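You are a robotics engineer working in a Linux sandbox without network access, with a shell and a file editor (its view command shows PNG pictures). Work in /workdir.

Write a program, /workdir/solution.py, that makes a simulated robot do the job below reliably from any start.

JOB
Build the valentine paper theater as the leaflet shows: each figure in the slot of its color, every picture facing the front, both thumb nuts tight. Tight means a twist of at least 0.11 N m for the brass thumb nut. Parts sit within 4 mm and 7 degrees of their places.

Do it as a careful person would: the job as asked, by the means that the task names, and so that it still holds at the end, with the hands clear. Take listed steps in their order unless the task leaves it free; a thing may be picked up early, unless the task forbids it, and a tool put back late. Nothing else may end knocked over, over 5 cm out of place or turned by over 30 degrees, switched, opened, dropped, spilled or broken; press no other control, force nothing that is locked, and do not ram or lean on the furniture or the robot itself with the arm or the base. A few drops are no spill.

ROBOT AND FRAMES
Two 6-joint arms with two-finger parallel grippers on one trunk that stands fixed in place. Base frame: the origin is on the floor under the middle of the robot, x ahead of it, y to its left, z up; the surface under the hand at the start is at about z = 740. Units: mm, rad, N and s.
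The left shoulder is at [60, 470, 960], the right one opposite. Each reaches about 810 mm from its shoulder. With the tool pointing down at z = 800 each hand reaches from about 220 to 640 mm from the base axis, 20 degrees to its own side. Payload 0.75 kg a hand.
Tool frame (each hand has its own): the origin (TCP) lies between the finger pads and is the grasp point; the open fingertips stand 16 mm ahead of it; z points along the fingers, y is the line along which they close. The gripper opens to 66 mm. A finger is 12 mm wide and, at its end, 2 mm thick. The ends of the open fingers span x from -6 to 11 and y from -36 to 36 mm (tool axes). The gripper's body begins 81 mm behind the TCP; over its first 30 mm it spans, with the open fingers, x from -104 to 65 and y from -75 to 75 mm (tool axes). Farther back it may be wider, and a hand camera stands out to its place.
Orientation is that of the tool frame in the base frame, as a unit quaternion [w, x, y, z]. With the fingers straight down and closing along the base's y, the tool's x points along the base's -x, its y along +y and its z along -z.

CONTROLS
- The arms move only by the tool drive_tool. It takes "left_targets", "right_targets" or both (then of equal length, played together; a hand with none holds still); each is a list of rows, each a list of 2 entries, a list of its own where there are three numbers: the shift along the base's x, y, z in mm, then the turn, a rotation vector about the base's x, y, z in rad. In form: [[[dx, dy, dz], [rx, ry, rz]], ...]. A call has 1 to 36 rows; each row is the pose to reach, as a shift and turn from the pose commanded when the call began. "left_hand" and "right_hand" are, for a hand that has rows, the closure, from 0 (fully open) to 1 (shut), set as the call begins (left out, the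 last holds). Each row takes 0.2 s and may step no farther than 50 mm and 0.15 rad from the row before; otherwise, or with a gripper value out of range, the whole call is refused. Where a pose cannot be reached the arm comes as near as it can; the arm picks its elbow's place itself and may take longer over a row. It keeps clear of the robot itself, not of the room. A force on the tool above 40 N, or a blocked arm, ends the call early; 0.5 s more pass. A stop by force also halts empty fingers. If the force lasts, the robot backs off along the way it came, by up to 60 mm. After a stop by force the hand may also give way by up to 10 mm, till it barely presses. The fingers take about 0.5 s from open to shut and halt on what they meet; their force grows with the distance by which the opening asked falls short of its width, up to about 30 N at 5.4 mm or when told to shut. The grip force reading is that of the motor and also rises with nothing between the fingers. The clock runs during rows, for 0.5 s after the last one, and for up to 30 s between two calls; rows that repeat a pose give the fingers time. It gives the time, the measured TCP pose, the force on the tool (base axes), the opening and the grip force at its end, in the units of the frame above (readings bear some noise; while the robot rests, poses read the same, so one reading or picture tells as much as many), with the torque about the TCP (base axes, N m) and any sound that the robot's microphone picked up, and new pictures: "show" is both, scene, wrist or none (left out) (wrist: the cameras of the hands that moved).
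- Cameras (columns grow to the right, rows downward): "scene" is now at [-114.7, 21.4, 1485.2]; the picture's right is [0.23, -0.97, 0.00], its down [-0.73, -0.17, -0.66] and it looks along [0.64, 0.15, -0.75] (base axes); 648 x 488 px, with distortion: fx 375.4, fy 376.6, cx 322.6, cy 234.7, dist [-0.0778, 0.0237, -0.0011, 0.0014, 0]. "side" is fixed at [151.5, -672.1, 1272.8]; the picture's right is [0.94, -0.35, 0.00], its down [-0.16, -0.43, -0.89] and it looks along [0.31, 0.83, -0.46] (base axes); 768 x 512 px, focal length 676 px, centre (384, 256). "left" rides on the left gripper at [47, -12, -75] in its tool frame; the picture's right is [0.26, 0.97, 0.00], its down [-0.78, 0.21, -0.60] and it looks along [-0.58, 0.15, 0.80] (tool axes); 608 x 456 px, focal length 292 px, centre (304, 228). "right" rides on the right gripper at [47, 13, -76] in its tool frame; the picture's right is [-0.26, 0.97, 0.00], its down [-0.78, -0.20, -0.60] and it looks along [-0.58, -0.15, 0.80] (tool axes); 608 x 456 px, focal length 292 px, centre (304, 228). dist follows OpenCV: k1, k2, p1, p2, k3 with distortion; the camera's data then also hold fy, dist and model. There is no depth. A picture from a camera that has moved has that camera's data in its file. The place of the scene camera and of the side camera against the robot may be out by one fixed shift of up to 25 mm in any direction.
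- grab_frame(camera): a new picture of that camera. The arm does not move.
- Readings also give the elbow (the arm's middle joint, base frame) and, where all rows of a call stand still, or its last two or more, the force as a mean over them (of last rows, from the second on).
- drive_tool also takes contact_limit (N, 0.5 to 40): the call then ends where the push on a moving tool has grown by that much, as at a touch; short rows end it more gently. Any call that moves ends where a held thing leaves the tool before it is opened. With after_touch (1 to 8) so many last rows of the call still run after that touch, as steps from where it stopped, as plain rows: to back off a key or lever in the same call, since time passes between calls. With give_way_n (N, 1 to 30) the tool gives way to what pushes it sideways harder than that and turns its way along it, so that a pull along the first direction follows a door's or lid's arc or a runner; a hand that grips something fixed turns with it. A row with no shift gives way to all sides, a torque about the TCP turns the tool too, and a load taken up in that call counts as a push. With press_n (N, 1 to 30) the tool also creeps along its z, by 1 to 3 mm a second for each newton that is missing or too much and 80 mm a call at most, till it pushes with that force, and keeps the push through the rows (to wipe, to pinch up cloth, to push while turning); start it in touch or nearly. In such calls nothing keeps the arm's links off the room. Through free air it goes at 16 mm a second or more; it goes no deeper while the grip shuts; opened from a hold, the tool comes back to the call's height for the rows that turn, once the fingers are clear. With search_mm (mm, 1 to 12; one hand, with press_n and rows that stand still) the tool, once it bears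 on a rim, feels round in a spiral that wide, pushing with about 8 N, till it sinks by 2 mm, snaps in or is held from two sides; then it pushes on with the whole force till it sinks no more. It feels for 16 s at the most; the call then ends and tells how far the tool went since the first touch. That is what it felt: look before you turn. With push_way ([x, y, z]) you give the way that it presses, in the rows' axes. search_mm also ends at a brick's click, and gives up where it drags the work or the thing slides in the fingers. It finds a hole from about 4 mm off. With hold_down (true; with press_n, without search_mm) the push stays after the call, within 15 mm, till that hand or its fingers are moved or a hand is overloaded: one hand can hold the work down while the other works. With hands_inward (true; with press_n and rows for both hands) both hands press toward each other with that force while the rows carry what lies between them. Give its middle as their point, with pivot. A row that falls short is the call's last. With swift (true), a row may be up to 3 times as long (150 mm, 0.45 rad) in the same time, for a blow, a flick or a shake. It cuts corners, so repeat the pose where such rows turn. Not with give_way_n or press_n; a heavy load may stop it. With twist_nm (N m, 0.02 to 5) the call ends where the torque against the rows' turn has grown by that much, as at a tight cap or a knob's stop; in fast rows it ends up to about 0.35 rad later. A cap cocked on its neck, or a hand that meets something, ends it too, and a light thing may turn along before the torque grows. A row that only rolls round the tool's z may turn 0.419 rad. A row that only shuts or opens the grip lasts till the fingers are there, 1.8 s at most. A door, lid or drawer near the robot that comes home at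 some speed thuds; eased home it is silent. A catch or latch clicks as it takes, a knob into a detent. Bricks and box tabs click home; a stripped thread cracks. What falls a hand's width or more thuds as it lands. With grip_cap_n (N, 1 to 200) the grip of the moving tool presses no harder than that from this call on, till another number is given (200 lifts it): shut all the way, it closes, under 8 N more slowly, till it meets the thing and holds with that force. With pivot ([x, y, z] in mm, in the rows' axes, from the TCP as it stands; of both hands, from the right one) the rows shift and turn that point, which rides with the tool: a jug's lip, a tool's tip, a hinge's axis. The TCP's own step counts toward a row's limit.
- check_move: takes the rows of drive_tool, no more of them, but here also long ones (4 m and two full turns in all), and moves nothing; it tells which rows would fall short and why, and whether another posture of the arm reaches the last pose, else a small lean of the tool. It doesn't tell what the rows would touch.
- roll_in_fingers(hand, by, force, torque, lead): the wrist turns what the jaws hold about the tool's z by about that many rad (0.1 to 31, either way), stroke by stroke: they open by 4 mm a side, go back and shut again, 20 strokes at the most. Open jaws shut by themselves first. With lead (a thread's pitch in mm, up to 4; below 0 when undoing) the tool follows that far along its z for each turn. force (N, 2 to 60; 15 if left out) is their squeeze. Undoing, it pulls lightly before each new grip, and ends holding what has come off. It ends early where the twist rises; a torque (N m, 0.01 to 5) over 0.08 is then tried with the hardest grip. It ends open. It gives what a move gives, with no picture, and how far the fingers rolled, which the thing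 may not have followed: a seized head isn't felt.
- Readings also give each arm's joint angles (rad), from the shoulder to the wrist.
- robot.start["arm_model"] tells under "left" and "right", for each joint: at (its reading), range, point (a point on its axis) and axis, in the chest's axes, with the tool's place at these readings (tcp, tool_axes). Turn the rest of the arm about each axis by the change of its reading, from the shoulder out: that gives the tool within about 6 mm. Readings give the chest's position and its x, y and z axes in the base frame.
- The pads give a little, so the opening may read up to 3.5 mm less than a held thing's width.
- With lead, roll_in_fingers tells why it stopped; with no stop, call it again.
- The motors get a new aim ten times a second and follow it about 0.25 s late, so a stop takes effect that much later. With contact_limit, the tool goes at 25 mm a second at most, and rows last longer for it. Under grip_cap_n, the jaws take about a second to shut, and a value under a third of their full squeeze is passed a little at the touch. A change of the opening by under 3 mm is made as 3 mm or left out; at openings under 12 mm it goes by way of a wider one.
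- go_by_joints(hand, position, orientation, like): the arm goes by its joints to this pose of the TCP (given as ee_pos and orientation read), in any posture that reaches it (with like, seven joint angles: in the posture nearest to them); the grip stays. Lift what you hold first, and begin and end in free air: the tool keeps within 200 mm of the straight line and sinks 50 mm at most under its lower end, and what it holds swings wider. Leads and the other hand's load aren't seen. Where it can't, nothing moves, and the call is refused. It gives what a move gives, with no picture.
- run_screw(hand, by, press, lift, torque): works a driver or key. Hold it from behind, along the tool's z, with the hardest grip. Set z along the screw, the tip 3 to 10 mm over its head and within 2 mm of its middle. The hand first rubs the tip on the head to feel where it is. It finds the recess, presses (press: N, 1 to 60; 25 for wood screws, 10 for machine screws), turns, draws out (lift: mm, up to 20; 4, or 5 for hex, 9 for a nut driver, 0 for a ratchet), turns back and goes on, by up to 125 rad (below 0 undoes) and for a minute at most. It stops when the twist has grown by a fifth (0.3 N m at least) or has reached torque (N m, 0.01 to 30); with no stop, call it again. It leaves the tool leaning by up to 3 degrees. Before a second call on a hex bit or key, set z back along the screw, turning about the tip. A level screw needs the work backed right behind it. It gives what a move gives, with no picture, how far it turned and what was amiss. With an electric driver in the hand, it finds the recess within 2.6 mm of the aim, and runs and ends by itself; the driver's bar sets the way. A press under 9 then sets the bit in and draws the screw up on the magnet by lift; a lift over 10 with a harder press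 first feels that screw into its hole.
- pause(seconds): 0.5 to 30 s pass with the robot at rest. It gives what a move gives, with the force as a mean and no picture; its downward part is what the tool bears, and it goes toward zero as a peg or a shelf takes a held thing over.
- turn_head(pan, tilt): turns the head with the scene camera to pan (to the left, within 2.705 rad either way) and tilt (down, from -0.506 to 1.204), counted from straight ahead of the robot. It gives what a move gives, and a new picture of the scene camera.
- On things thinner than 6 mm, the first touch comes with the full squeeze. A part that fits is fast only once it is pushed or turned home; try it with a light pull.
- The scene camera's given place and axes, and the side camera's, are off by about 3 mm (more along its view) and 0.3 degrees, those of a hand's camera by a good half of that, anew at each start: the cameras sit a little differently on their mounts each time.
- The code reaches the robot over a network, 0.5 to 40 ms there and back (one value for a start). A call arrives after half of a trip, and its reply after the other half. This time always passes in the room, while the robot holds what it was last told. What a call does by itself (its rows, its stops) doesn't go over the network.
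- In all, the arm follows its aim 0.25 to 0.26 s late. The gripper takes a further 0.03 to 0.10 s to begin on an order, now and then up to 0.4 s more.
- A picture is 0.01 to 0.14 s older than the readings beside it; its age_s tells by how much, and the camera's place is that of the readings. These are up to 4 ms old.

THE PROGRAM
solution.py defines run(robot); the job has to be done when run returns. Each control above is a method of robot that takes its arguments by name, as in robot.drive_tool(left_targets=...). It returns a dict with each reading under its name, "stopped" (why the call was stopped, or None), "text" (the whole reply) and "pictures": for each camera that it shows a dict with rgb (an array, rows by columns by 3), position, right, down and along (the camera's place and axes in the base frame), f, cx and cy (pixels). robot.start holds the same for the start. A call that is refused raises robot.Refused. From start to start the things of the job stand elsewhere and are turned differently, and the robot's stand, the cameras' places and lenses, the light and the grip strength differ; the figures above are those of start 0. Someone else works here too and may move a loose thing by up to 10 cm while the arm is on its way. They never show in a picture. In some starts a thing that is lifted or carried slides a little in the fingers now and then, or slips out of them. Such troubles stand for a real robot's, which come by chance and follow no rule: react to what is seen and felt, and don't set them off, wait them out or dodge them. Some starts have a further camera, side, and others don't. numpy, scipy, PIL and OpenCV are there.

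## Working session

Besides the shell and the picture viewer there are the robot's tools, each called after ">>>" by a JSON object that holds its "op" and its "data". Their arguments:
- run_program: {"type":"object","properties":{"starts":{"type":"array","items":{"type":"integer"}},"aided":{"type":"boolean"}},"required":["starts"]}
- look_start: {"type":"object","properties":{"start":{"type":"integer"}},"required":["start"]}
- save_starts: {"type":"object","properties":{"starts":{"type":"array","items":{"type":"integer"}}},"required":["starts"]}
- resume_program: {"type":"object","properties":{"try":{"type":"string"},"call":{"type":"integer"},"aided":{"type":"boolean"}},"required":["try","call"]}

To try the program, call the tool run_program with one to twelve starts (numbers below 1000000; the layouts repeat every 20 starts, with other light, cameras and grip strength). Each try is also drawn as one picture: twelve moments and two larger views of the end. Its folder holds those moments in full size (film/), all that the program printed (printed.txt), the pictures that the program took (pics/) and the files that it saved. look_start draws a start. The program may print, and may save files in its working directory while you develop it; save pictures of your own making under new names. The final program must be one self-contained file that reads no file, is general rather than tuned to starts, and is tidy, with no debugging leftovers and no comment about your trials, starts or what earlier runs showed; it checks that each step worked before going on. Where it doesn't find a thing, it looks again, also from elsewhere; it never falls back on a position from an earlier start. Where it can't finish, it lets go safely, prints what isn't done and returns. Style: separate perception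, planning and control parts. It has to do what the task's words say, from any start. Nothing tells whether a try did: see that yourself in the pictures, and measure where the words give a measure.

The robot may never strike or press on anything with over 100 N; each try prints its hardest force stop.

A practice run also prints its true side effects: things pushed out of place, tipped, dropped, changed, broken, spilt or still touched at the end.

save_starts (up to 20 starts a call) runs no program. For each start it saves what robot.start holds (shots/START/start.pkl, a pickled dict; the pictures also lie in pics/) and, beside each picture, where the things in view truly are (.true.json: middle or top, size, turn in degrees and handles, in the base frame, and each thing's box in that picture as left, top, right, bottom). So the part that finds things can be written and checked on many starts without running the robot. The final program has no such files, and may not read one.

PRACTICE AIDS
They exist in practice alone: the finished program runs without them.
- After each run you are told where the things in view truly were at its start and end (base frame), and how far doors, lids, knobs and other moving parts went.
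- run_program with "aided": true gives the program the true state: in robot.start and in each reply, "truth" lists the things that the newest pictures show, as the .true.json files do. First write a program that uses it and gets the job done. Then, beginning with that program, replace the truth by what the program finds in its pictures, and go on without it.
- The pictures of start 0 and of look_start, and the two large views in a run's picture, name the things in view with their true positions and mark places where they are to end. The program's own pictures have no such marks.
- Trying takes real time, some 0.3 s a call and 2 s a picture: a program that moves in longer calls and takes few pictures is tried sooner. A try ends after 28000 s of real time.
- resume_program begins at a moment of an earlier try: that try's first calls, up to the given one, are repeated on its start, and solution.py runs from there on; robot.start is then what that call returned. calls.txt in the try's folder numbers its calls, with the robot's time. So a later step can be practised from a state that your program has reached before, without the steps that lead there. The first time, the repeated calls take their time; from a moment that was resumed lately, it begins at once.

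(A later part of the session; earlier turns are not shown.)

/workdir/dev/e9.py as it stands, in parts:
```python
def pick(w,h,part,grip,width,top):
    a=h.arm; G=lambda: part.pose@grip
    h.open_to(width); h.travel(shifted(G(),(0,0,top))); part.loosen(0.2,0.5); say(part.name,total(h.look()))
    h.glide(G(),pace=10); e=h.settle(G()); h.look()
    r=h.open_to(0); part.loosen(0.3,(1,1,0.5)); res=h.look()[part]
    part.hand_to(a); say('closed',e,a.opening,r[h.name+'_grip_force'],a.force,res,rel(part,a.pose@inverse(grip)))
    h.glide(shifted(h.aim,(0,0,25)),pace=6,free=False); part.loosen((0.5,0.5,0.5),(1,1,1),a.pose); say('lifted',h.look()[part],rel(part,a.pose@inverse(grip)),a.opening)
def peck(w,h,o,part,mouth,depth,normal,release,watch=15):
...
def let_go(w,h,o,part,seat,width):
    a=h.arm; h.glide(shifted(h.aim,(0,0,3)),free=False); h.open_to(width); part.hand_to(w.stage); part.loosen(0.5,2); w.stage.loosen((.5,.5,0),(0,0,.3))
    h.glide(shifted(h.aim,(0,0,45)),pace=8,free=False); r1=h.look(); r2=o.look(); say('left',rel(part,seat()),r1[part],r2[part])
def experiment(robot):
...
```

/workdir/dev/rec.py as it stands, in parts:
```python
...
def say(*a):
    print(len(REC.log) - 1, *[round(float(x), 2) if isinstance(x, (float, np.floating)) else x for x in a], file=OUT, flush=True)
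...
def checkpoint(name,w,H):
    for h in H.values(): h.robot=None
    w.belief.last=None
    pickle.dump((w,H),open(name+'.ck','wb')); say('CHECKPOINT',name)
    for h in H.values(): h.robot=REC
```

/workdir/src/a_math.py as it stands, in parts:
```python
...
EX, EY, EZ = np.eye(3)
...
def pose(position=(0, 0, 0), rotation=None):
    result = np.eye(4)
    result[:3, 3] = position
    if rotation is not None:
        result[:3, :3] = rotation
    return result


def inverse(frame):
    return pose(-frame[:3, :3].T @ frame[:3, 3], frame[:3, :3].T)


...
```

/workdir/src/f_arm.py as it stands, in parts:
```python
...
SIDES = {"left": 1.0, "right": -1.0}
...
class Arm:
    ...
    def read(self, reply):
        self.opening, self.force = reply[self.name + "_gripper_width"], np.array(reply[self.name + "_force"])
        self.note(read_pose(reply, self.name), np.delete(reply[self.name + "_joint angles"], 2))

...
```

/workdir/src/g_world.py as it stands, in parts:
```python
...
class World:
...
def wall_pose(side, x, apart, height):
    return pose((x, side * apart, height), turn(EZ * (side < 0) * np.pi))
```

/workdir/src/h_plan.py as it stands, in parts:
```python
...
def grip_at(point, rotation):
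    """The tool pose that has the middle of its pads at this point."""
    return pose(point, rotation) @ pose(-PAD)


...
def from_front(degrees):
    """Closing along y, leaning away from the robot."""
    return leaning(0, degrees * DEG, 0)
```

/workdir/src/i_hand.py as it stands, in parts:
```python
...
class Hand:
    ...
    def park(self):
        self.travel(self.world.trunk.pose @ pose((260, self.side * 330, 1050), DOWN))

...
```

```bash
cd /workdir; cat src/g_world.py src/h_plan.py src/i_hand.py
```

```text
# ============================================================================
# Perception: the things on the board, and finding them
# ============================================================================

def from_above(view, image, level, x_range, y_range, cell):
    """An image of the view as it lies on a level plane: rows along x, columns along y."""
    x, y = np.meshgrid(np.arange(*x_range, cell), np.arange(*y_range, cell), indexing="ij")
    points = apply(inverse(view.pose), np.dstack([x, y, np.full(x.shape, level)]))
    pixels = np.where(points[..., 2:] > 10, view.pixels(points), -10).astype(np.float32)
    return cv2.remap(image, pixels[..., 0], pixels[..., 1], cv2.INTER_LINEAR)


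def best_places(evidence, footprint, headings, cell, rim):
    """Score a footprint at every cell and heading: evidence inside it counts for it, evidence round it against it."""
    half = int(np.linalg.norm(footprint, axis=1).max() / cell + rim / cell + 2)
    padded = np.pad(evidence.astype(np.float32), half)
    scores = []
    for angle in headings:
        inside = np.zeros((2 * half + 1,) * 2, np.uint8)
        corners = footprint @ turn(EZ * angle)[:2, :2].T / cell + half
        cv2.fillPoly(inside, [np.rint(corners[:, ::-1] * 16).astype(np.int32)], 1, shift=4)
        around = cv2.distanceTransform(1 - inside, cv2.DIST_L2, 3) < rim / cell
        kernel = np.where(inside, 1.0, -1.0 * around) / around.sum()
        scores.append(cv2.matchTemplate(padded, kernel.astype(np.float32), cv2.TM_CCORR))
    return np.max(scores, 0), np.asarray(headings)[np.argmax(scores, 0)]


class World:
    def __init__(self, start):
        belief = self.belief = Belief()
        self.trunk = Body(belief, "trunk", None, pose())
        self.head = Body(belief, "head camera", None, pose(), self.trunk)
        self.arms = {name: Arm(belief, self.trunk, name, start) for name in SIDES}
        self.table = Body(belief, "table", table_shape(), pose())
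        self.board = Body(belief, "board", board_shape(), pose())
        self.stage = Body(belief, "stage", stage_shape(), pose(STAGE_HOME), None, (2, 2, 0), (0, 0, 1))
        parts = [Body(belief, name, cut_out_shape(*look), pose((*stand, 752)), None, (0.2, 0.2, 0.1), (0.5, 1.5, 0.5))
                 for name, (stand, _, *look) in CUT_OUTS.items()]
        parts += [Body(belief, name, flat_shape(*look), pose((*stand, 751)), None, (0.2, 0.2, 0.1), (0.1, 1.5, 0.1))
                  for name, (stand, _, *look) in FLATS.items()]
        parts += [Body(belief, name + " wall", wall_shape(), wall_pose(side, *WALL_STAND, 763), None, (0.2, 0.2, 0.1), (1, 0.1, 0.2))
                  for name, side in SIDES.items()]
        parts += [Body(belief, "roof", roof_shape(), pose())]
        parts += [Body(belief, name + " nut", nut_shape(), pose()) for name in SIDES]
        self.fingers = [Body(belief, "finger", finger_shape(side), pose()) for side in (1, -1)]
        self.parts = {part.name: part for part in parts}
        self.unplaced = {self.parts[name] for name in ("roof", "left nut", "right nut")}

    def drawn(self):
        return [self.table, self.board, self.stage] + [part for part in self.parts.values() if part not in self.unplaced]

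    def held_by(self, arm):
        return next((part for part in self.parts.values() if part.parent is arm), None)

    def other(self, arm):
        return next(one for one in self.arms.values() if one is not arm)

    def calibrate_camera(self, arm, view):
        """Fit a hand camera's mount to the outlines of its fingers."""
        for finger, side in zip(self.fingers, (1, -1)):
            finger.put(arm, pose((0, side * arm.opening / 2, 0)), 0, 0)
        view.robot = np.zeros_like(view.robot)
        return self.belief.fit(view, self.fingers, self.fingers)

    def find_board(self, picture):
        """Place the robot against the board, which the head camera finds by its blue mat."""
        self.trunk.put(None, pose(), 0, 0)
        self.head.put(self.trunk, given_pose(picture), 13, 0.3)
        view = View(picture, self.head)
        red, _, blue = np.moveaxis(cv2.blur(view.rgb, (3, 3)).astype(np.float32), 2, 0)
        evidence = np.clip(((blue - red) / (blue + red + 20) + 0.05) * 10, -1, 1) * ~view.robot
        cell, x_range, y_range = 5, (100, 950), (-700, 700)
        score, angle = best_places(from_above(view, evidence, BOARD_TOP, x_range, y_range, cell),
                                   rectangle((0, 0), BOARD_SIZE), np.arange(-24, 25, 3) * DEG, cell, 30)
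        row, column = np.unravel_index(np.argmax(score), score.shape)
        board = pose((x_range[0] + row * cell, y_range[0] + column * cell, 0), turn(EZ * angle[row, column]))
        self.trunk.put(None, inverse(board), 0, 0)
        self.trunk.loosen((20, 20, 2), (0, 0, 2), pose())
        return view, score[row, column], self.belief.fit(view, self.drawn()[1:], self.drawn())


def wall_pose(side, x, apart, height):
    return pose((x, side * apart, height), turn(EZ * (side < 0) * np.pi))


# ============================================================================
# Planning: reach, room for the hand, and places to look from
# ============================================================================

REACH = 596.0


def skin(sections, spacing):
    """Points over a solid given by rectangular sections (z, least x, most x, least y, most y)."""
    points = []
    for first, second in zip(sections, sections[1:]):
        for z, x0, x1, y0, y1 in np.linspace(first, second, int(abs(first[0] - second[0]) / spacing) + 2):
            xs, ys = (np.linspace(low, high, int((high - low) / spacing) + 2) for low, high in ((x0, x1), (y0, y1)))
            lid = z in (sections[0][0], sections[-1][0])
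            points += [(x, y, z) for x in xs for y in ys if lid or x in (x0, x1) or y in (y0, y1)]
    return np.unique(points, axis=0)


FINGER_SKIN = np.r_[skin([(16.7, -3, 8.6, 0, 2.2), (5, -6, 11, 0, 7.5), (-15, -14, 17, 2, 17)], 4),
                    skin([(-15, -14, 17, 2, 17), (-45, -24, 26, 5, 27), (-72, -26, 26, 5, 27)], 9)]
PALM_SKIN = np.r_[skin([(-72, -28, 26, -76, 76), (-100, -38, 32, -76, 76)], 11),
                  skin([(-90, -110, -70, -24, 24), (-137, -110, -70, -24, 24)], 16),
                  skin([(-100, -43, 22, -24, 24), (-140, -43, 43, -43, 43), (-225, -36, 36, -36, 36)], 18)]
CAMERA_SKIN = skin([(-70, 30, 65, 0, 25), (-98, 30, 65, 0, 25)], 9)


def hand_points(arm, tool, opening):
    """Points over the hand and the forearm, in the world."""
    finger = FINGER_SKIN + EY * opening / 2
    points = apply(tool, np.r_[finger, finger * (1, -1, 1), PALM_SKIN, CAMERA_SKIN * (1, -arm.side, 1)])
    elbow, wrist = apply(arm.base, chain(arm.side, joints_for(arm.side, inverse(arm.base) @ tool))[2][2:4])
    across = unit(np.cross(wrist - elbow, EZ))
    around = 36 * np.array([across, -across, np.cross(across, unit(wrist - elbow)), -np.cross(across, unit(wrist - elbow))])
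    return np.r_[points, (np.linspace(wrist, elbow, 12)[:, None] + around).reshape(-1, 3)]


def room(points, bodies, enough=60.0):
    """The least distance from the points to the bodies, up to what is enough."""
    least = enough
    for body in bodies:
        local = apply(inverse(body.pose), points)
        boxes = body.shape.boxes
        local = local[((local > boxes[:, 0].min(0) - least) & (local < boxes[:, 1].max(0) + least)).all(1)]
        if len(local):
            beyond = np.maximum(boxes[:, None, 0] - local, local - boxes[:, None, 1])
            least = min(least, (np.linalg.norm(np.maximum(beyond, 0), axis=2) + np.minimum(beyond.max(2), 0)).min())
    return least


def gap(points, others):
    return cKDTree(others).query(points)[0].min()


def spare_reach(arm, tool):
    """How many mm the wrist could still go out; below zero where the arm cannot take the pose."""
    joints = arm.joints_to_reach(tool)
    if (joints < JOINT_LOW + 0.1).any() or (joints > JOINT_HIGH - 0.1).any() or joints[4] < 0.2:
        return -100.0
    return REACH - np.linalg.norm(apply(inverse(arm.base) @ tool, (0, 0, -HAND)) - SHOULDER * (1, arm.side, 1))


def leaning(bearing, tilt, roll):
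    """Fingers down, rolled about the vertical, then tilted so that they point toward this bearing."""
    return turn(tilt * np.array([np.sin(bearing), -np.cos(bearing), 0])) @ turn(EZ * roll) @ DOWN


def looking_at(arm, target, bearing, tilt, distance):
    """The tool pose, leaning this way, from which its camera has the target straight ahead."""
    tool = pose(rotation=leaning(bearing, tilt, bearing))
    return shifted(tool, target - apply(tool @ arm.camera.state, (0, 0, distance)))


class Stuck(Exception):
    """A step that could not be done."""


def load_points(part, local):
    """Points over a part that is held at this place in the tool frame."""
    boxes = [skin([(low[2], low[0], high[0], low[1], high[1]), (high[2], low[0], high[0], low[1], high[1])], 12)
             for low, high in part.shape.boxes]
    return apply(local, np.concatenate(boxes))


def within_reach(arm, tool):
    """The pose, drawn toward the shoulder as far as the arm needs."""
    inward = unit((apply(arm.base, SHOULDER * (1, arm.side, 1)) - apply(tool, (0, 0, -HAND))) * (1, 1, 0))
    for _ in range(3):
        tool = shifted(tool, inward * np.clip(-spare_reach(arm, tool), 0, 40))
    return tool


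def route(world, arm, start, goal):
    """Two poses, over the start and over the goal, between which the arm can swing freely."""
    held = world.held_by(arm)
    bodies = [body for body in world.drawn() if body is not held]
    load = np.zeros((0, 3)) if held is None else load_points(held, held.state)
    other = world.other(arm)
    in_the_way = cKDTree(hand_points(other, other.pose, other.opening))

    def free(tool):
        points = np.r_[hand_points(arm, tool, arm.opening), apply(tool, load)]
        return room(points, bodies, 20) > 18 and in_the_way.query(points, distance_upper_bound=25)[0].min() > 20

    for level in np.arange(min(start[2, 3], goal[2, 3]), 1200, 20):
        ends = [within_reach(arm, shifted(tool, EZ * (level - tool[2, 3]))) if level > tool[2, 3] else tool for tool in (start, goal)]
        first, last = (arm.joints_to_reach(tool) for tool in ends)
        count = int(np.abs(last - first).max() / 0.04) + 2
        if all(free(arm.pose_at(joints)) for joints in np.linspace(first, last, count)):
            return ends
    raise Stuck("no free way for the %s hand" % arm.name)


def viewpoint(world, arm, target, busy, normal):
    """A pose from which this arm's camera sees the target, as squarely as may be, past the points of the busy arm."""
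    in_the_way = cKDTree(busy)
    tools = [looking_at(arm, target, -arm.side * bearing * DEG, tilt * DEG, distance)
             for bearing in range(-15, 76, 15) for tilt in (-5, 10, 25, 40) for distance in (160, 190, 220, 260, 310)]

    def merit(tool):
        sight = (tool @ arm.camera.state)[:3, 3] - target
        return (0.3 + abs(unit(sight) @ normal)) / np.linalg.norm(sight)

    for tool in sorted(tools, key=merit, reverse=True):
        if spare_reach(arm, tool) > 5:
            points = hand_points(arm, tool, 66)
            sight = np.linspace((tool @ arm.camera.state)[:3, 3], target, 40)[:-6]
            if (room(points, world.drawn(), 25) > 20 and in_the_way.query(points)[0].min() > 35
                    and in_the_way.query(sight)[0].min() > 12 and room(sight[:-4], world.drawn(), 5) > 0):
                return tool
    return None


PAD = np.array([3.0, 0.0, 8.0])


def grip_at(point, rotation):
    """The tool pose that has the middle of its pads at this point."""
    return pose(point, rotation) @ pose(-PAD)


def from_side(side, degrees):
    """Closing along x, leaning in from the arm's side."""
    return leaning(-side * np.pi / 2, degrees * DEG, -side * np.pi / 2)


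def from_front(degrees):
    """Closing along y, leaning away from the robot."""
    return leaning(0, degrees * DEG, 0)


# ============================================================================
# Control: moving one soft arm to true poses
# ============================================================================

class Lag:
    """How far each joint rests from its command: a bias, a sag under weight, and friction against its last way."""

    def __init__(self):
        self.terms = np.array([[0, 0, 0, 0, 0, 0], [0, 2.5, 3, 5, 5, 0], [4.5, 12, 8.5, 3, 2.5, 5]]).T * 1e-3
        spread = np.array([[1, 2, 2, 1, 1, 1], [0, 0.7, 1, 8, 8, 0], [2, 4, 3, 2, 2, 2]]).T * 1e-3
        self.covariance = spread[:, :, None] ** 2 * np.eye(3)

    @staticmethod
    def factors(weight, way):
        return np.c_[np.ones(6), weight, -way]

    def of(self, weight, way):
        return (self.terms * self.factors(weight, way)).sum(1)

    def learn(self, weight, way, seen, moved):
        factors = self.factors(weight, way)
        self.covariance[:, 0, 0] += 0.0005 ** 2
        along = np.einsum("jab,jb->ja", self.covariance, factors)
        gain = along / ((along * factors).sum(1) + 0.002 ** 2)[:, None] * moved[:, None]
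        self.terms += gain * np.clip(seen - self.of(weight, way), -0.01, 0.01)[:, None]
        self.covariance -= gain[:, :, None] * along[:, None, :]


class Hand:
    ROW_SHIFT, ROW_TURN, ROWS = 48.0, 0.145, 36

    def __init__(self, robot, world, name):
        self.robot, self.world, self.name, self.arm = robot, world, name, world.arms[name]
        self.side = self.arm.side
        self.lag, self.way = Lag(), np.zeros(6)
        self.aimed = self.arm.joints.copy()
        self.command = self.command_for(self.aimed, self.way)

    @property
    def aim(self):
        return self.arm.pose_at(self.aimed)

    def command_for(self, joints, way):
        return chain(self.side, joints - self.lag.of(weight_on(self.side, joints), way))[0]

    def take_in(self, reply):
        for arm in self.world.arms.values():
            arm.read(reply)
        return reply

    def synchronise(self):
        """Go to the present place by an absolute command, so that the robot's command is known exactly."""
        self.aimed, self.way = self.arm.joints.copy(), np.zeros(6)
        self.command = self.command_for(self.aimed, self.way)
        x, y, z, w = Rotation.from_matrix(self.command[:3, :3]).as_quat()
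        self.take_in(self.robot.go_by_joints(hand=self.name, position=self.command[:3, 3].tolist(), orientation=[w, x, y, z]))

    def send(self, commands, closure=None, **options):
        """Play commanded poses as rows, in as many calls as they need."""
        rows, last = [], self.command
        for command in commands:
            shift, angle = apart(last, command)
            count = int(max(shift / self.ROW_SHIFT, angle / self.ROW_TURN)) + 1
            rows += [between(last, command, (k + 1) / count) for k in range(count)]
            last = command
        if closure is not None:
            options[self.name + "_hand"] = float(closure)
        for first in range(0, len(rows), self.ROWS):
            part = rows[first:first + self.ROWS]
            options[self.name + "_targets"] = [[(row[:3, 3] - self.command[:3, 3]).tolist(),
                                                turn_vector(row @ inverse(self.command)).tolist()] for row in part]
            reply = self.take_in(self.robot.drive_tool(**options))
            self.command = part[-1]
            if reply["stopped"] or "out of reach" in reply["text"]:
                self.aimed = self.arm.joints.copy()
                self.command = self.command_for(self.aimed, self.way)
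                break
        return reply

    def follow(self, path, free=True, hold=1, **options):
        """Drive through joint angles, given as they should read."""
        commands, before = [], self.arm.joints
        for joints in path:
            self.way = np.where(np.abs(joints - self.aimed) > 2e-4, np.sign(joints - self.aimed), self.way)
            self.aimed = joints
            commands.append(self.command_for(joints, self.way))
        reply = self.send(commands + commands[-1:] * hold, **options)
        if free and not reply["stopped"]:
            self.lag.learn(self.arm.weight, self.way, self.arm.joints - joints_for(self.side, self.command),
                           (self.arm.joints - before) * self.way > 0.001)
        return reply

    def swing(self, tool, pace=40.0, **options):
        """Go to a pose with all joints turning evenly."""
        start, end = self.aimed, self.arm.joints_to_reach(tool)
        count = int(max(np.abs(end - start) * (600, 600, 450, 300, 300, 300)) / pace) + 1
        return self.follow([start + (end - start) * (k + 1) / count for k in range(count)], **options)

    def glide(self, *tools, pace=20.0, **options):
        """Go through poses along straight lines."""
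        path = []
        for start, end in zip((self.aim,) + tools, tools):
            shift, angle = apart(start, end)
            count = int(max(shift, angle * 300) / pace) + 1
            path += [self.arm.joints_to_reach(between(start, end, (k + 1) / count)) for k in range(count)]
        return self.follow(path, **options)

    def travel(self, tool):
        """Go to a pose over whatever is in between."""
        over_start, over_goal = route(self.world, self.arm, self.aim, tool)
        if apart(self.aim, over_start)[0] > 1:
            self.glide(over_start)
        self.swing(over_goal)
        if apart(over_goal, tool)[0] > 1:
            self.glide(tool)

    def park(self):
        self.travel(self.world.trunk.pose @ pose((260, self.side * 330, 1050), DOWN))

    def settle(self, tool, tolerance=1.0, tries=3):
        """Shift the aim by what is still missing."""
        for _ in range(tries):
            missing = tool[:3, 3] - self.arm.pose[:3, 3]
            if np.linalg.norm(missing) < tolerance:
                break
            self.glide(shifted(self.aim, 0.7 * missing), free=False)
        return apart(self.arm.pose, tool)[0]

    def open_to(self, width, **options):
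        return self.send([self.command] * 3, closure=np.clip(1 - width / 66, 0, 1), **options)

    def picture(self):
        picture = self.robot.grab_frame(camera=self.name)["pictures"][self.name]
        self.arm.note(given_pose(picture) @ inverse(self.arm.given_mount), self.arm.joints)
        return View(picture, self.arm.camera)

    def look(self):
        view, drawn = self.picture(), self.world.drawn()
        return self.world.belief.fit(view, drawn[1:], drawn)
```

```bash
cd /workdir; cat dev/build.sh dev/rec.py dev/e9.py dev/vis2.py dev/vis.py; cat runs/011_start18/out.txt; ls runs/011_start18
```

```text
#!/bin/bash
cd /workdir; cat src/*.py "$@" dev/rec.py > solution.py; python3 -m py_compile solution.py && echo built


import pickle, time, sys
np.set_printoptions(precision=2, suppress=True, linewidth=170)
class Rec:
    def __init__(s, robot):
        s.robot = robot; s.start = robot.start; s.Refused = robot.Refused; s.log = [('start', {}, robot.start)]
    def __getattr__(s, name):
        f = getattr(s.robot, name)
        def call(**kw):
            r = f(**kw); s.log.append((name, kw, r)); return r
        return call
    def save(s):
        out = []
        for name, kw, r in s.log:
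            r = dict(r)
            if r.get('pictures'):
                r['pictures'] = {k: {**p, 'rgb': cv2.imencode('.png', np.ascontiguousarray(p['rgb']))[1]} for k, p in r['pictures'].items()}
            out.append((name, kw, r))
        pickle.dump(out, open('log.pkl', 'wb'))
OUT = open('out.txt', 'w')
def say(*a):
    print(len(REC.log) - 1, *[round(float(x), 2) if isinstance(x, (float, np.floating)) else x for x in a], file=OUT, flush=True)
def total(res):
    n = sum(v[0] for v in res.values()); return n, round(sum(v[0] * v[1] for v in res.values()) / max(n, 1), 2)
def truth(name):
    for _, _, r in REC.log[::-1]:
        t = [t for t in r.get('truth', []) if name in t['name']]
        if t: return t
def run(robot):
    global REC
    REC = Rec(robot)
    try: experiment(REC)
    except Exception:
        import traceback; traceback.print_exc(); traceback.print_exc(file=OUT); OUT.flush()
    finally: REC.save()
def boot(robot):
    w=World(robot.start); w.find_board(robot.start['pictures']['scene'])
    H={n:Hand(robot,w,n) for n in SIDES}
    for n,h in H.items():
        w.calibrate_camera(h.arm,View(robot.start['pictures'][n],h.arm.camera))
        w.belief.fit(View(robot.start['pictures'][n],h.arm.camera),w.drawn()[1:],w.drawn())
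    for h in H.values(): h.synchronise(); h.swing(park(h))
    return w,H
def park(h): return h.world.trunk.pose@pose((260,h.side*330,1050),DOWN)
def rel(part,slot):
    d=as_six(inverse(slot)@part.pose); return np.r_[d[:3],d[3:]/DEG]
def checkpoint(name,w,H):
    for h in H.values(): h.robot=None
    w.belief.last=None
    pickle.dump((w,H),open(name+'.ck','wb')); say('CHECKPOINT',name)
    for h in H.values(): h.robot=REC
def pick(w,h,part,grip,width,top):
    a=h.arm; G=lambda: part.pose@grip
    h.open_to(width); h.travel(shifted(G(),(0,0,top))); part.loosen(0.2,0.5); say(part.name,total(h.look()))
    h.glide(G(),pace=10); e=h.settle(G()); h.look()
    r=h.open_to(0); part.loosen(0.3,(1,1,0.5)); res=h.look()[part]
    part.hand_to(a); say('closed',e,a.opening,r[h.name+'_grip_force'],a.force,res,rel(part,a.pose@inverse(grip)))
    h.glide(shifted(h.aim,(0,0,25)),pace=6,free=False); part.loosen((0.5,0.5,0.5),(1,1,1),a.pose); say('lifted',h.look()[part],rel(part,a.pose@inverse(grip)),a.opening)
def peck(w,h,o,part,mouth,depth,normal,release,watch=15):
    a=h.arm; at=lambda x,y,z: mouth()@pose((x,y,z))@inverse(part.state)
    h.travel(at(0,0,12))
    T=viewpoint(w,o.arm,apply(mouth(),(0,0,watch)),np.concatenate([hand_points(a,at(0,0,z),20) for z in(-depth,12,60)]),normal); o.travel(T)
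    def both(tag,k=1):
        part.loosen(np.array((0.3,0.1,0.3))*k,np.array((0.3,1,0.3))*k,a.pose); w.stage.loosen((.5,.5,0),(0,0,.3)); r1=h.look(); r2=o.look()
        say(tag,rel(part,mouth()),'F',a.force,'ag',np.round(r1[part],2),np.round(r2[part],2),'st',w.stage.pose[:2,3],'grip',rel(part,a.pose@inverse(release))[:])
    both('above',3); off=np.zeros(2)
    h.glide(at(0,0,5),pace=5); off-=0.6*rel(part,mouth())[:2]
    for k in range(25):
        if k: h.glide(shifted(h.aim,(0,0,10)),at(*off,4),at(*off,-4),pace=3,free=False)
        else: h.glide(at(*off,-4),pace=3,free=False)
        e=rel(part,mouth()); say('  peck',off,e,a.force)
        if e[2]<-1.2: break
        off-=0.6*e[:2]
        if k%5==4: both('again')
    h.glide(at(*off,-depth-4),pace=3,free=False); both('home')
    return off
def let_go(w,h,o,part,seat,width):
    a=h.arm; h.glide(shifted(h.aim,(0,0,3)),free=False); h.open_to(width); part.hand_to(w.stage); part.loosen(0.5,2); w.stage.loosen((.5,.5,0),(0,0,.3))
    h.glide(shifted(h.aim,(0,0,45)),pace=8,free=False); r1=h.look(); r2=o.look(); say('left',rel(part,seat()),r1[part],r2[part])
def experiment(robot):
    w,H=boot(robot); h=H['right']; a=h.arm
    for k in H.values():
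        k.travel(pose((-60,k.side*150,960),from_front(25))); k.look(); k.travel(pose((-40,k.side*100,950),from_side(k.side,35))); k.look(); k.park()
    for name,z in (('mail box',47),('lamb',42),('bear',45),('puppy',52)):
        part=w.parts[name]; s=np.sign(part.pose[1,3]); h,o=(H['left'],H['right'])[::int(s)]
        o.park(); grip=grip_at((0,0,z),from_side(s,32)); pick(w,h,part,grip,19,45)
        mouth=lambda: w.stage.pose@pose((*FIGURE_SLOTS[name][0],0))
        peck(w,h,o,part,mouth,10,EX,grip); let_go(w,h,o,part,lambda: mouth()@pose((0,0,-10)),16)
    for k in H.values(): k.park()
    checkpoint('figures',w,H)
    for name,s in SIDES.items():
        part=w.parts[name+' wall']; h,o=(H['left'],H['right'])[::int(s)]
        o.park(); grip=inverse(wall_pose(s,0,0,0))@grip_at((0,0,108),from_front(25)); pick(w,h,part,grip,30,50)
        mouth=lambda: w.stage.pose@wall_pose(s,4,71,12)
        peck(w,h,o,part,mouth,12,EY,grip); let_go(w,h,o,part,lambda: mouth()@pose((0,0,-12)),28)
    for k in H.values(): k.park()
    checkpoint('walls',w,H)
import sys,pickle,os,glob,time,json
sys.path.insert(0,'/workdir/dev')
from vis import *
exec(load_src())
np.set_printoptions(precision=2,suppress=True,linewidth=170)
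def summary(res): 
    n=sum(v[0] for v in res.values()); return n,round(sum(v[0]*v[1] for v in res.values())/max(n,1),2)
def load_log(run):
    L=pickle.load(open(glob.glob(f'/workdir/runs/{run}*')[0]+'/log.pkl','rb'))
    for n,kw,r in L:
        for p in (r.get('pictures') or {}).values(): p['rgb']=cv2.imdecode(p['rgb'],cv2.IMREAD_UNCHANGED)
    return L
import sys,pickle,os
sys.path.insert(0,'/workdir/dev')
from sheet import *
def load_src(names=None):
    import glob
    src=''
    for f in sorted(glob.glob('/workdir/src/*.py')):
        if names is None or os.path.basename(f)[0] in names: src+=open(f).read()
    return src
def overlay(view,E,agree=None,scale=2,crop=None,flip=True):
    im=cv2.resize(view.rgb,None,fx=scale,fy=scale,interpolation=cv2.INTER_CUBIC)
    for k,p in enumerate(E.pixel):
        q=((p+0.5)*scale-0.5)
        c=(0,255,0) if agree is None or agree[k]>0.5 else (255,0,0)
        cv2.circle(im,(int(q[0]*16),int(q[1]*16)),int(12 if scale<4 else 20),c,-1,cv2.LINE_AA,4)
    if crop: im=im[crop[1]*scale:crop[3]*scale,crop[0]*scale:crop[2]*scale]
    return im[::-1,::-1] if flip else im
def rectify(view,origin,u,v,nu,nv,res):
    a,b=np.meshgrid((np.arange(int(nu*res))+0.5)/res,(np.arange(int(nv*res))+0.5)/res)
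    P=np.array(origin,float)+a[...,None]*np.array(u,float)+b[...,None]*np.array(v,float)
    px=view.project(P.reshape(-1,3)).reshape(a.shape+(2,)).astype(np.float32)
    im=cv2.remap(view.rgb,px[...,0],px[...,1],cv2.INTER_CUBIC)
    ok=cv2.remap((~view.robot).astype(np.uint8),px[...,0],px[...,1],cv2.INTER_NEAREST)
    return im,ok>0
def ticks(im,u0,du,v0,dv,res,every=10):
    im=np.ascontiguousarray(im).copy(); H,W=im.shape[:2]
    for val in range(-1000,1000,every):
        x=(val-u0)*du*res-0.5
        if 0<=x<W-1:
            for y in range(0,H,8): im[y,int(round(x))]=(255,255,0)
            cv2.putText(im,str(val),(int(x)+2,10),0,0.35,(255,255,0),1)
        y=(val-v0)*dv*res-0.5
        if 0<=y<H-1:
            im[int(round(y)),::8]=(255,255,0); cv2.putText(im,str(val),(0,int(y)-2),0,0.35,(255,255,0),1)
    return im
18 mail box (1108, 0.57)
25 closed 2.01 1.8 33.3 [ 5.2  2.7 -0.4] (65, 0.4705584288436644) [ 0.41  2.27 -1.37  0.04 -0.35  0.41]
27 lifted (83, 0.4808886420354233) [ 0.2   2.27 -1.36  0.38 -0.13  0.47] 1.8
33 above [-4.87  0.08 11.71 -0.77  0.33  0.  ] F [1.4 1.2 3. ] ag [82.   0.5] [60.    0.65] st [41.03 -0.15] grip [ 0.19  1.8  -1.44 -0.71 -0.    0.2 ]
35   peck [-0.81  0.33] [ 0.44  0.13  0.49  0.34 -0.14  0.01] [-1.2 -2.1  6.2]
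36   peck [-1.07  0.26] [-0.32  0.71 -0.66  0.23 -0.11 -0.21] [-4.1 -4.2  4.8]
37   peck [-0.88 -0.17] [-0.08  0.79 -2.69  0.23 -0.04  0.03] [-0.2  2.6  2.5]
40 home [-0.18 -0.67 -9.89 -0.08 -0.3  -0.28] F [-2.4 -1.   6.1] ag [61.    0.52] [49.    0.66] st [40.84 -0.3 ] grip [ 0.24  1.55 -1.38 -1.13 -0.07  0.17]
45 left [ 0.17 -0.1  -0.24 -0.06 -0.29 -0.74] (100, 0.6703190287957486) (63, 0.7091254076479621)
51 lamb (1013, 0.64)
55 closed 0.55 1.8 32.9 [ 1.4 -0.6  1.5] (57, 0.5842379167914615) [ 0.31 -0.7  -0.19 -0.46 -0.79 -0.24]
57 lifted (75, 0.5344625079499261) [ 0.24 -0.73 -0.24 -0.75 -0.73  0.09] 1.8
64 above [-0.92  2.24 11.95  2.41  0.16 -0.25] F [-4.8  5.2  2.5] ag [83.    0.66] [73.    0.34] st [40.66 -0.86] grip [ 0.15  0.22 -0.27  1.24 -0.58  0.09]
66   peck [0.58 0.01] [-0.55 -0.23  1.   -0.05  0.01 -0.08] [-5.4  4.1  5.6]
67   peck [0.91 0.15] [ 1.04 -0.36 -0.78 -0.07 -0.05 -0.21] [ 1.8 -1.7  3.7]
68   peck [0.28 0.37] [ 0.33 -0.34 -2.84 -0.05 -0.22 -0.36] [-2.6  2.5  1.6]
71 home [-0.13 -0.06 -9.66 -0.51  0.09 -0.48] F [0.8 1.7 6.2] ag [72.    0.58] [60.    0.45] st [40.59 -0.87] grip [-0.01  0.01 -0.46  0.74 -0.43 -0.27]
76 left [ 0.05 -0.14  0.45 -0.83 -0.17 -0.31] (133, 0.6252480428596046) (103, 0.3712772786566747)
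83 bear (1571, 0.61)
88 closed 0.8 1.8 32.9 [ 5.1 -1.6  0.2] (92, 0.5403865436373286) [ 0.16  0.85 -0.03  0.06 -0.27  0.29]
90 lifted (113, 0.5154729246724241) [ 0.09  0.84  0.01  0.02 -0.2   0.53] 1.8
96 above [-2.17  0.11 13.03 -1.25 -0.53  0.38] F [-0.4 -0.4  2.4] ag [80.    0.63] [85.    0.52] st [40.54 -1.13] grip [ 0.16  0.56 -0.36 -1.37 -0.32  0.4 ]
98   peck [-0.24 -0.11] [ 0.41  0.33 -2.73  0.12 -0.33  0.08] [0.8 1.9 2.4]
101 home [-0.3  -1.04 -9.8  -0.01 -0.01  0.26] F [-3.2 -1.8  6. ] ag [67.    0.65] [63.    0.59] st [40.75 -1.  ] grip [ 0.02  0.38 -0.46 -1.73 -0.13  0.7 ]
106 left [-0.14 -0.66  0.5  -0.22 -0.71 -0.11] (143, 0.5983125020237129) (85, 0.6588856496197092)
113 puppy (1444, 0.7)
118 closed 0.52 1.8 32.6 [-0.6  0.1 -0.6] (94, 0.733068409961474) [-0.16  0.47 -1.47  0.25 -0.08  0.17]
120 lifted (110, 0.6769264492248328) [ 0.04  0.13 -1.19 -0.49 -0.31  0.49] 1.8
126 above [-2.04 -1.22 13.98  1.99  0.57 -0.27] F [-0.8  0.5  2.2] ag [111.     0.68] [111.     0.52] st [41.36 -1.41] grip [-0.06  0.75 -1.42  1.45  0.1   0.58]
128   peck [ 0.02 -0.99] [ 0.92 -0.52 -0.81 -0.15  0.05  0.09] [-8.7  7.   1.8]
129   peck [-0.53 -0.68] [-0.09  0.13 -3.19 -0.09 -0.03  0.08] [-2.1  2.7  2.2]
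132 home [-0.16  0.17 -9.98 -0.36 -0.15 -0.05] F [-1.6  3.1  6.5] ag [83.    0.74] [85.    0.55] st [41.53 -1.48] grip [ 0.05  0.78 -1.7   1.2  -0.13  0.33]
137 left [-0.11  0.26  0.62 -0.19  0.09  0.15] (132, 0.7836126020939091) (125, 0.5680791907458849)
Traceback (most recent call last):
  File "solution.py", line 1239, in run
    try: experiment(REC)
         ~~~~~~~~~~^^^^^
  File "solution.py", line 1199, in experiment
    checkpoint('figures',w,H)
    ~~~~~~~~~~^^^^^^^^^^^^^^^
  File "solution.py", line 1257, in checkpoint
    pickle.dump((w,H),open(name+'.ck','wb')); say('CHECKPOINT',name)
    ~~~~~~~~~~~^^^^^^^^^^^^^^^^^^^^^^^^^^^^^
_pickle.PicklingError: Can't pickle <class '<run_path>.World'>: import of module '<run_path>' failed
calls.txt
figures.ck
film
film.png
log.pkl
out.txt
pics
printed.txt
solution.py
```

View /workdir/start0/pics/000_scene.png

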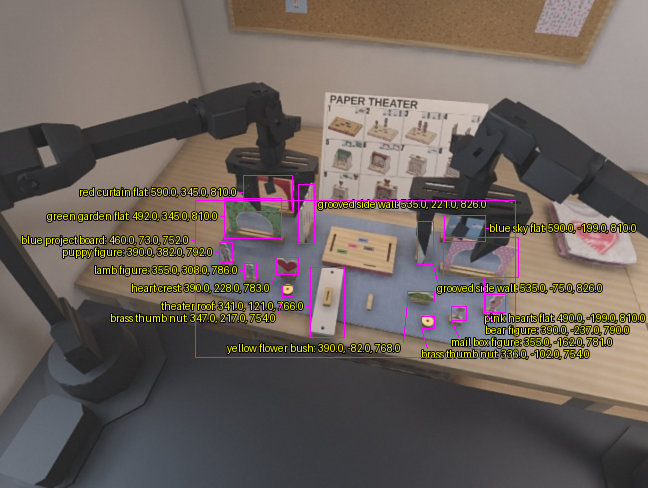

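```bash
cd /workdir; python3 - <<'E'
s=open('dev/rec.py').read()
i=s.index('def checkpoint')
s=s[:i]+'''def checkpoint(name,w,H):
    M=w.belief.members; idx=lambda b: None if b is None else M.index(b)
    d=dict(start=getattr(REC,'first',REC.start),cov=w.belief.covariance,state=[m.state for m in M],parent=[idx(getattr(m,'parent',None)) for m in M],
      unplaced=[p.name for p in w.unplaced],
      arms={n:{k:getattr(a,k) for k in('joints','sense','reading','opening','force','weight')} for n,a in w.arms.items()},
      hands={n:dict(aimed=h.aimed,way=h.way,command=h.command,terms=h.lag.terms,cov=h.lag.covariance) for n,h in H.items()})
    pickle.dump(d,open(name+'.ck','wb')); say('CHECKPOINT',name)
def restore(robot,run,name):
    import glob
    d=pickle.load(open(glob.glob(f'/workdir/runs/{run}*')[0]+f'/{name}.ck','rb')); robot.first=d['start']
    w=World(d['start']); M=w.belief.members; w.belief.covariance=d['cov']
    for m,s,p in zip(M,d['state'],d['parent']):
        m.state=s
        if hasattr(m,'parent'): m.parent=None if p is None else M[p]
    w.unplaced={w.parts[n] for n in d['unplaced']}
    for n,a in w.arms.items(): a.__dict__.update(d['arms'][n]); a.posed=None
    H={n:Hand(robot,w,n) for n in SIDES}
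    for n,h in H.items():
        e=d['hands'][n]; h.aimed,h.way,h.command,h.lag.terms,h.lag.covariance=e['aimed'],e['way'],e['command'],e['terms'],e['cov']
    return w,H
'''
open('dev/rec.py','w').write(s)
E
dev/build.sh dev/e9.py
```

```text
built
```

>>> {"op": "run_program", "data": {"starts": [18], "aided": true}}

```text
start 18: the program ran to its end; ended at 208 s after 134 calls; force stops 0; side effects: none; picture: runs/012_start18/film.png
truly, at the start (base frame, mm): grooved side wall middle [485.0, 121.0, 826.0], turned -90.0 degrees; grooved side wall middle [485.0, -175.0, 826.0], turned 90.0 degrees; blue sky flat middle [540.0, -299.0, 810.0], turned -90.0 degrees; green garden flat middle [442.0, 245.0, 810.0], turned -90.0 degrees; pink hearts flat middle [440.0, -299.0, 810.0], turned -90.0 degrees; red curtain flat middle [540.0, 245.0, 810.0], turned -90.0 degrees; bear figure middle [340.0, -337.0, 790.0], turned -90.0 degrees; puppy figure middle [340.0, 282.0, 792.0], turned -90.0 degrees; lamb figure middle [305.0, 208.0, 786.0], turned -90.0 degrees; mail box figure middle [305.0, -262.0, 781.0], turned -90.0 degrees; yellow flower bush middle [340.0, -182.0, 768.0], turned -90.0 degrees; theater roof middle [310.0, -27.0, 766.0], turned -90.0 degrees; heart crest middle [340.0, 128.0, 783.0], turned -90.0 degrees; brass thumb nut middle [297.0, 117.0, 754.0], turned -108.0 degrees; brass thumb nut middle [277.0, -194.0, 754.0], turned 28.0 degrees; blue project board middle [410.0, -27.0, 752.0], turned -90.0 degrees
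truly, at the end (base frame, mm): grooved side wall middle [485.0, 121.0, 826.0], turned -90.0 degrees; grooved side wall middle [485.0, -175.0, 826.0], turned 90.0 degrees; blue sky flat middle [540.0, -299.0, 810.0], turned -90.0 degrees; green garden flat middle [442.0, 245.0, 810.0], turned -90.0 degrees; pink hearts flat middle [440.0, -299.0, 810.0], turned -90.0 degrees; red curtain flat middle [540.0, 245.0, 810.0], turned -90.0 degrees; bear figure middle [455.0, -7.0, 792.0], turned -90.0 degrees; puppy figure middle [455.0, -47.0, 794.0], turned -90.0 degrees; lamb figure middle [479.0, -29.0, 788.0], turned -90.0 degrees; mail box figure middle [431.0, 16.0, 783.0], turned -90.0 degrees; yellow flower bush middle [340.0, -182.0, 768.0], turned -90.0 degrees; theater roof middle [310.0, -27.0, 766.0], turned -90.0 degrees; heart crest middle [340.0, 128.0, 783.0], turned -90.0 degrees; brass thumb nut middle [297.0, 117.0, 754.0], turned -108.0 degrees; brass thumb nut middle [277.0, -194.0, 754.0], turned 28.0 degrees
Traceback (most recent call last):
  File "solution.py", line 1239, in run
    try: experiment(REC)
         ~~~~~~~~~~^^^^^
  File "solution.py", line 1199, in experiment
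    checkpoint('figures',w,H)
    ~~~~~~~~~~^^^^^^^^^^^^^^^
  File "solution.py", line 1260, in checkpoint
    pickle.dump(d,open(name+'.ck','wb')); say('CHECKPOINT',name)
    ~~~~~~~~~~~^^^^^^^^^^^^^^^^^^^^^^^^^
AttributeError: Can't get local object 'Rec.__getattr__.<locals>.call'
```

```bash
cd /workdir; sed -i "s/getattr(REC,'first',REC.start)/REC.__dict__.get('first',REC.start)/" dev/rec.py; dev/build.sh dev/e9.py
cat > dev/replay.py <<'E'
"""python dev/replay.py RUN [solution]: replay a run's logged replies through a solution, in the run's folder"""
import sys,os,glob,pickle,cv2,runpy,time
d=glob.glob(f'/workdir/runs/{sys.argv[1]}*')[0]; sol=sys.argv[2] if len(sys.argv)>2 else d+'/solution.py'
L=pickle.load(open(d+'/log.pkl','rb'))
for n,kw,r in L:
    for p in (r.get('pictures') or {}).values(): p['rgb']=cv2.imdecode(p['rgb'],cv2.IMREAD_UNCHANGED)
class End(BaseException): pass
class Fake:
    class Refused(Exception): pass
    def __init__(s): s.start=L[0][2]; s.k=0
    def __getattr__(s,name):
        def call(**kw):
            s.k+=1
            if s.k>=len(L): raise End('end of log')
            if L[s.k][0]!=name: raise End(f'diverged at {s.k}: {name} vs {L[s.k][0]}')
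            return L[s.k][2]
        return call
os.makedirs('/workdir/tmp/replay',exist_ok=True); os.chdir('/workdir/tmp/replay')
g=runpy.run_path(sol); g['Rec'].save=lambda s: None
t=time.time()
try: g['run'](Fake())
except End as e: print(e)
print('cpu',time.time()-t)
E
export OMP_NUM_THREADS=1 OPENBLAS_NUM_THREADS=1; python3 dev/replay.py 012 /workdir/solution.py; tail -3 tmp/replay/out.txt; cp tmp/replay/figures.ck runs/012_start18/; tail -2 runs/012_start18/calls.txt; head -5 runs/012_start18/calls.txt
```

```text
built
end of log
cpu 13.238614320755005
126 home [-0.3   0.57 -9.9  -0.    0.01 -0.25] F [-0.7  0.2  3.4] ag [85.    0.77] [93.    0.57] st [40.84 -0.2 ] grip [ 0.04 -0.35  0.06  1.51  0.02  0.42]
131 left [ 0.13  0.26  1.04 -0.56 -0.04  0.17] (142, 0.7403448385778456) (131, 0.46610456710907383)
134 CHECKPOINT figures
133 204.7 s drive_tool
134 208.2 s drive_tool
1 2.2 s go_by_joints
2 5.5 s drive_tool
3 6.2 s go_by_joints
4 8.9 s drive_tool
5 11.5 s drive_tool
```

```bash
cd /workdir; python3 - <<'E'
s=open('dev/e9.py').read()
i=s.index('def experiment')
open('dev/proto.py','w').write(s[:i])
open('dev/e10.py','w').write('''def experiment(robot):
    w,H=restore(robot,'012','figures')
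    for name,s in SIDES.items():
        part=w.parts[name+' wall']; h,o=(H['left'],H['right'])[::int(s)]
        o.park(); grip=inverse(wall_pose(s,0,0,0))@grip_at((0,0,108),from_front(25)); pick(w,h,part,grip,30,50)
        mouth=lambda: w.stage.pose@wall_pose(s,4,71,12)
        peck(w,h,o,part,mouth,12,EY,grip); let_go(w,h,o,part,lambda: mouth()@pose((0,0,-12)),28)
    for k in H.values(): k.park()
    checkpoint('walls',w,H)
''')
E
dev/build.sh dev/proto.py dev/e10.py
```

```text
built
```

>>> {"op": "resume_program", "data": {"try": "012_start18", "call": 134, "aided": true}}

```text
start 18: the program ran to its end; ended at 282 s after 60 calls; force stops 0; side effects: none; picture: runs/013_start18/film.png
truly, at the start (base frame, mm): grooved side wall middle [485.0, 121.0, 826.0], turned -90.0 degrees; grooved side wall middle [485.0, -175.0, 826.0], turned 90.0 degrees; blue sky flat middle [540.0, -299.0, 810.0], turned -90.0 degrees; green garden flat middle [442.0, 245.0, 810.0], turned -90.0 degrees; pink hearts flat middle [440.0, -299.0, 810.0], turned -90.0 degrees; red curtain flat middle [540.0, 245.0, 810.0], turned -90.0 degrees; bear figure middle [340.0, -337.0, 790.0], turned -90.0 degrees; puppy figure middle [340.0, 282.0, 792.0], turned -90.0 degrees; lamb figure middle [305.0, 208.0, 786.0], turned -90.0 degrees; mail box figure middle [305.0, -262.0, 781.0], turned -90.0 degrees; yellow flower bush middle [340.0, -182.0, 768.0], turned -90.0 degrees; theater roof middle [310.0, -27.0, 766.0], turned -90.0 degrees; heart crest middle [340.0, 128.0, 783.0], turned -90.0 degrees; brass thumb nut middle [297.0, 117.0, 754.0], turned -108.0 degrees; brass thumb nut middle [277.0, -194.0, 754.0], turned 28.0 degrees; blue project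 board middle [410.0, -27.0, 752.0], turned -90.0 degrees
truly, at the end (base frame, mm): grooved side wall middle [455.0, 44.0, 826.0], turned -90.0 degrees; grooved side wall middle [455.0, -98.0, 826.0], turned 90.0 degrees; blue sky flat middle [540.0, -299.0, 810.0], turned -90.0 degrees; green garden flat middle [442.0, 245.0, 810.0], turned -90.0 degrees; pink hearts flat middle [440.0, -299.0, 810.0], turned -90.0 degrees; red curtain flat middle [540.0, 245.0, 810.0], turned -90.0 degrees; bear figure middle [455.0, -7.0, 792.0], turned -90.0 degrees; puppy figure middle [455.0, -47.0, 794.0], turned -90.0 degrees; lamb figure middle [479.0, -29.0, 788.0], turned -90.0 degrees; mail box figure middle [431.0, 16.0, 783.0], turned -90.0 degrees; yellow flower bush middle [340.0, -182.0, 768.0], turned -90.0 degrees; theater roof middle [310.0, -27.0, 766.0], turned -90.0 degrees; heart crest middle [340.0, 128.0, 783.0], turned -90.0 degrees; brass thumb nut middle [297.0, 117.0, 754.0], turned -108.0 degrees; brass thumb nut middle [277.0, -194.0, 754.0], turned 28.0 degrees
```

```bash
cd /workdir; cat runs/013_start18/out.txt; ls runs/013_start18/pics | tail -8; tail -2 runs/013_start18/calls.txt
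```

```text
5 left wall (1036, 0.73)
10 closed 0.87 11.0 33.0 [-1.4  1.4  2. ] (285, 0.5499046484654472) [-0.54 -0.62  0.88 -0.33 -0.49 -0.06]
12 lifted (286, 0.5533693742852501) [ 0.39 -0.57  0.64 -0.3  -0.96 -0.01] 11.0
18 above [-2.64 -0.53 12.47  0.35  0.43 -0.33] F [ 0.2 -0.2  2.3] ag [303.     0.62] [346.     0.77] st [40.51  0.12] grip [-0.43 -0.04  1.34 -0.06 -0.46  0.09]
20   peck [0.65 1.01] [ 0.98 -0.13 -1.81 -0.21 -0.07  0.03] [-0.7 -1.2  3.6]
23 home [  0.75   0.35 -13.21   0.14  -0.14  -0.01] F [-0.6 -1.8  5.9] ag [262.    0.5] [281.     0.71] st [40.72 -0.03] grip [-0.39  0.6   0.92  0.27 -0.57  0.17]
28 left [ 0.88  0.68 -0.9   0.2  -0.28 -0.08] (227, 0.5932221223912372) (339, 0.7646754429853777)
35 right wall (733, 0.74)
39 closed 0.69 11.0 32.3 [3.2 3.5 7.3] (234, 0.4878126455838461) [ 0.51  0.51 -0.44  0.3   0.08 -0.16]
41 lifted (232, 0.5158454048914529) [ 0.   -0.86 -0.28 -0.43  0.53 -0.08] 11.0
47 above [ 1.3   0.33 11.14  0.24 -0.07 -0.11] F [-0.2  0.7  1.1] ag [279.     0.55] [445.     0.81] st [40.85  0.25] grip [-0.92 -0.23 -0.64 -0.1   0.68 -0.02]
49   peck [-0.59 -0.08] [-0.62  0.13 -3.42  0.05  0.    0.01] [1.3 0.8 2. ]
52 home [ -0.1   -0.26 -12.64  -0.01   0.07   0.04] F [1.2 2.1 5.6] ag [274.    0.5] [399.     0.78] st [40.89  0.15] grip [-0.82 -0.02 -0.41 -0.    0.67  0.01]
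57 left [-0.05  0.09 -0.52  0.07  0.03  0.02] (201, 0.5670808033359795) (442, 0.7915244639421775)
60 CHECKPOINT walls
218_right.json
218_right.png
219_left.json
219_left.png
223_right.json
223_right.png
224_left.json
224_left.png
193 279.1 s drive_tool
194 282.4 s drive_tool
```

```bash
cd /workdir; cat dev/sheet.py; python3 - <<'E'
import cv2,numpy as np
a=cv2.imread('runs/013_start18/pics/224_left.png')[::-1,::-1]; b=cv2.imread('runs/013_start18/pics/223_right.png')[::-1,::-1]
cv2.imwrite('tmp/a.png',np.hstack([a,b]))
E
```

```text
import pickle,numpy as np,cv2
def sheet(ims,cols=3,path='/workdir/tmp/a.png',scale=1.0,labels=None):
    out=[]
    for i,im in enumerate(ims):
        im=np.ascontiguousarray(im)
        if scale!=1: im=cv2.resize(im,None,fx=scale,fy=scale,interpolation=cv2.INTER_AREA if scale<1 else cv2.INTER_CUBIC)
        else: im=im.copy()
        if labels is not None: cv2.putText(im,str(labels[i]),(3,16),0,0.55,(255,255,0),2)
        out.append(im)
    h=max(i.shape[0] for i in out); w=max(i.shape[1] for i in out)
    rows=(len(out)+cols-1)//cols
    W=np.zeros((rows*h,cols*w,3),np.uint8)
    for i,im in enumerate(out): W[(i//cols)*h:(i//cols)*h+im.shape[0],(i%cols)*w:(i%cols)*w+im.shape[1]]=im
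    cv2.imwrite(path,W[...,::-1])
```

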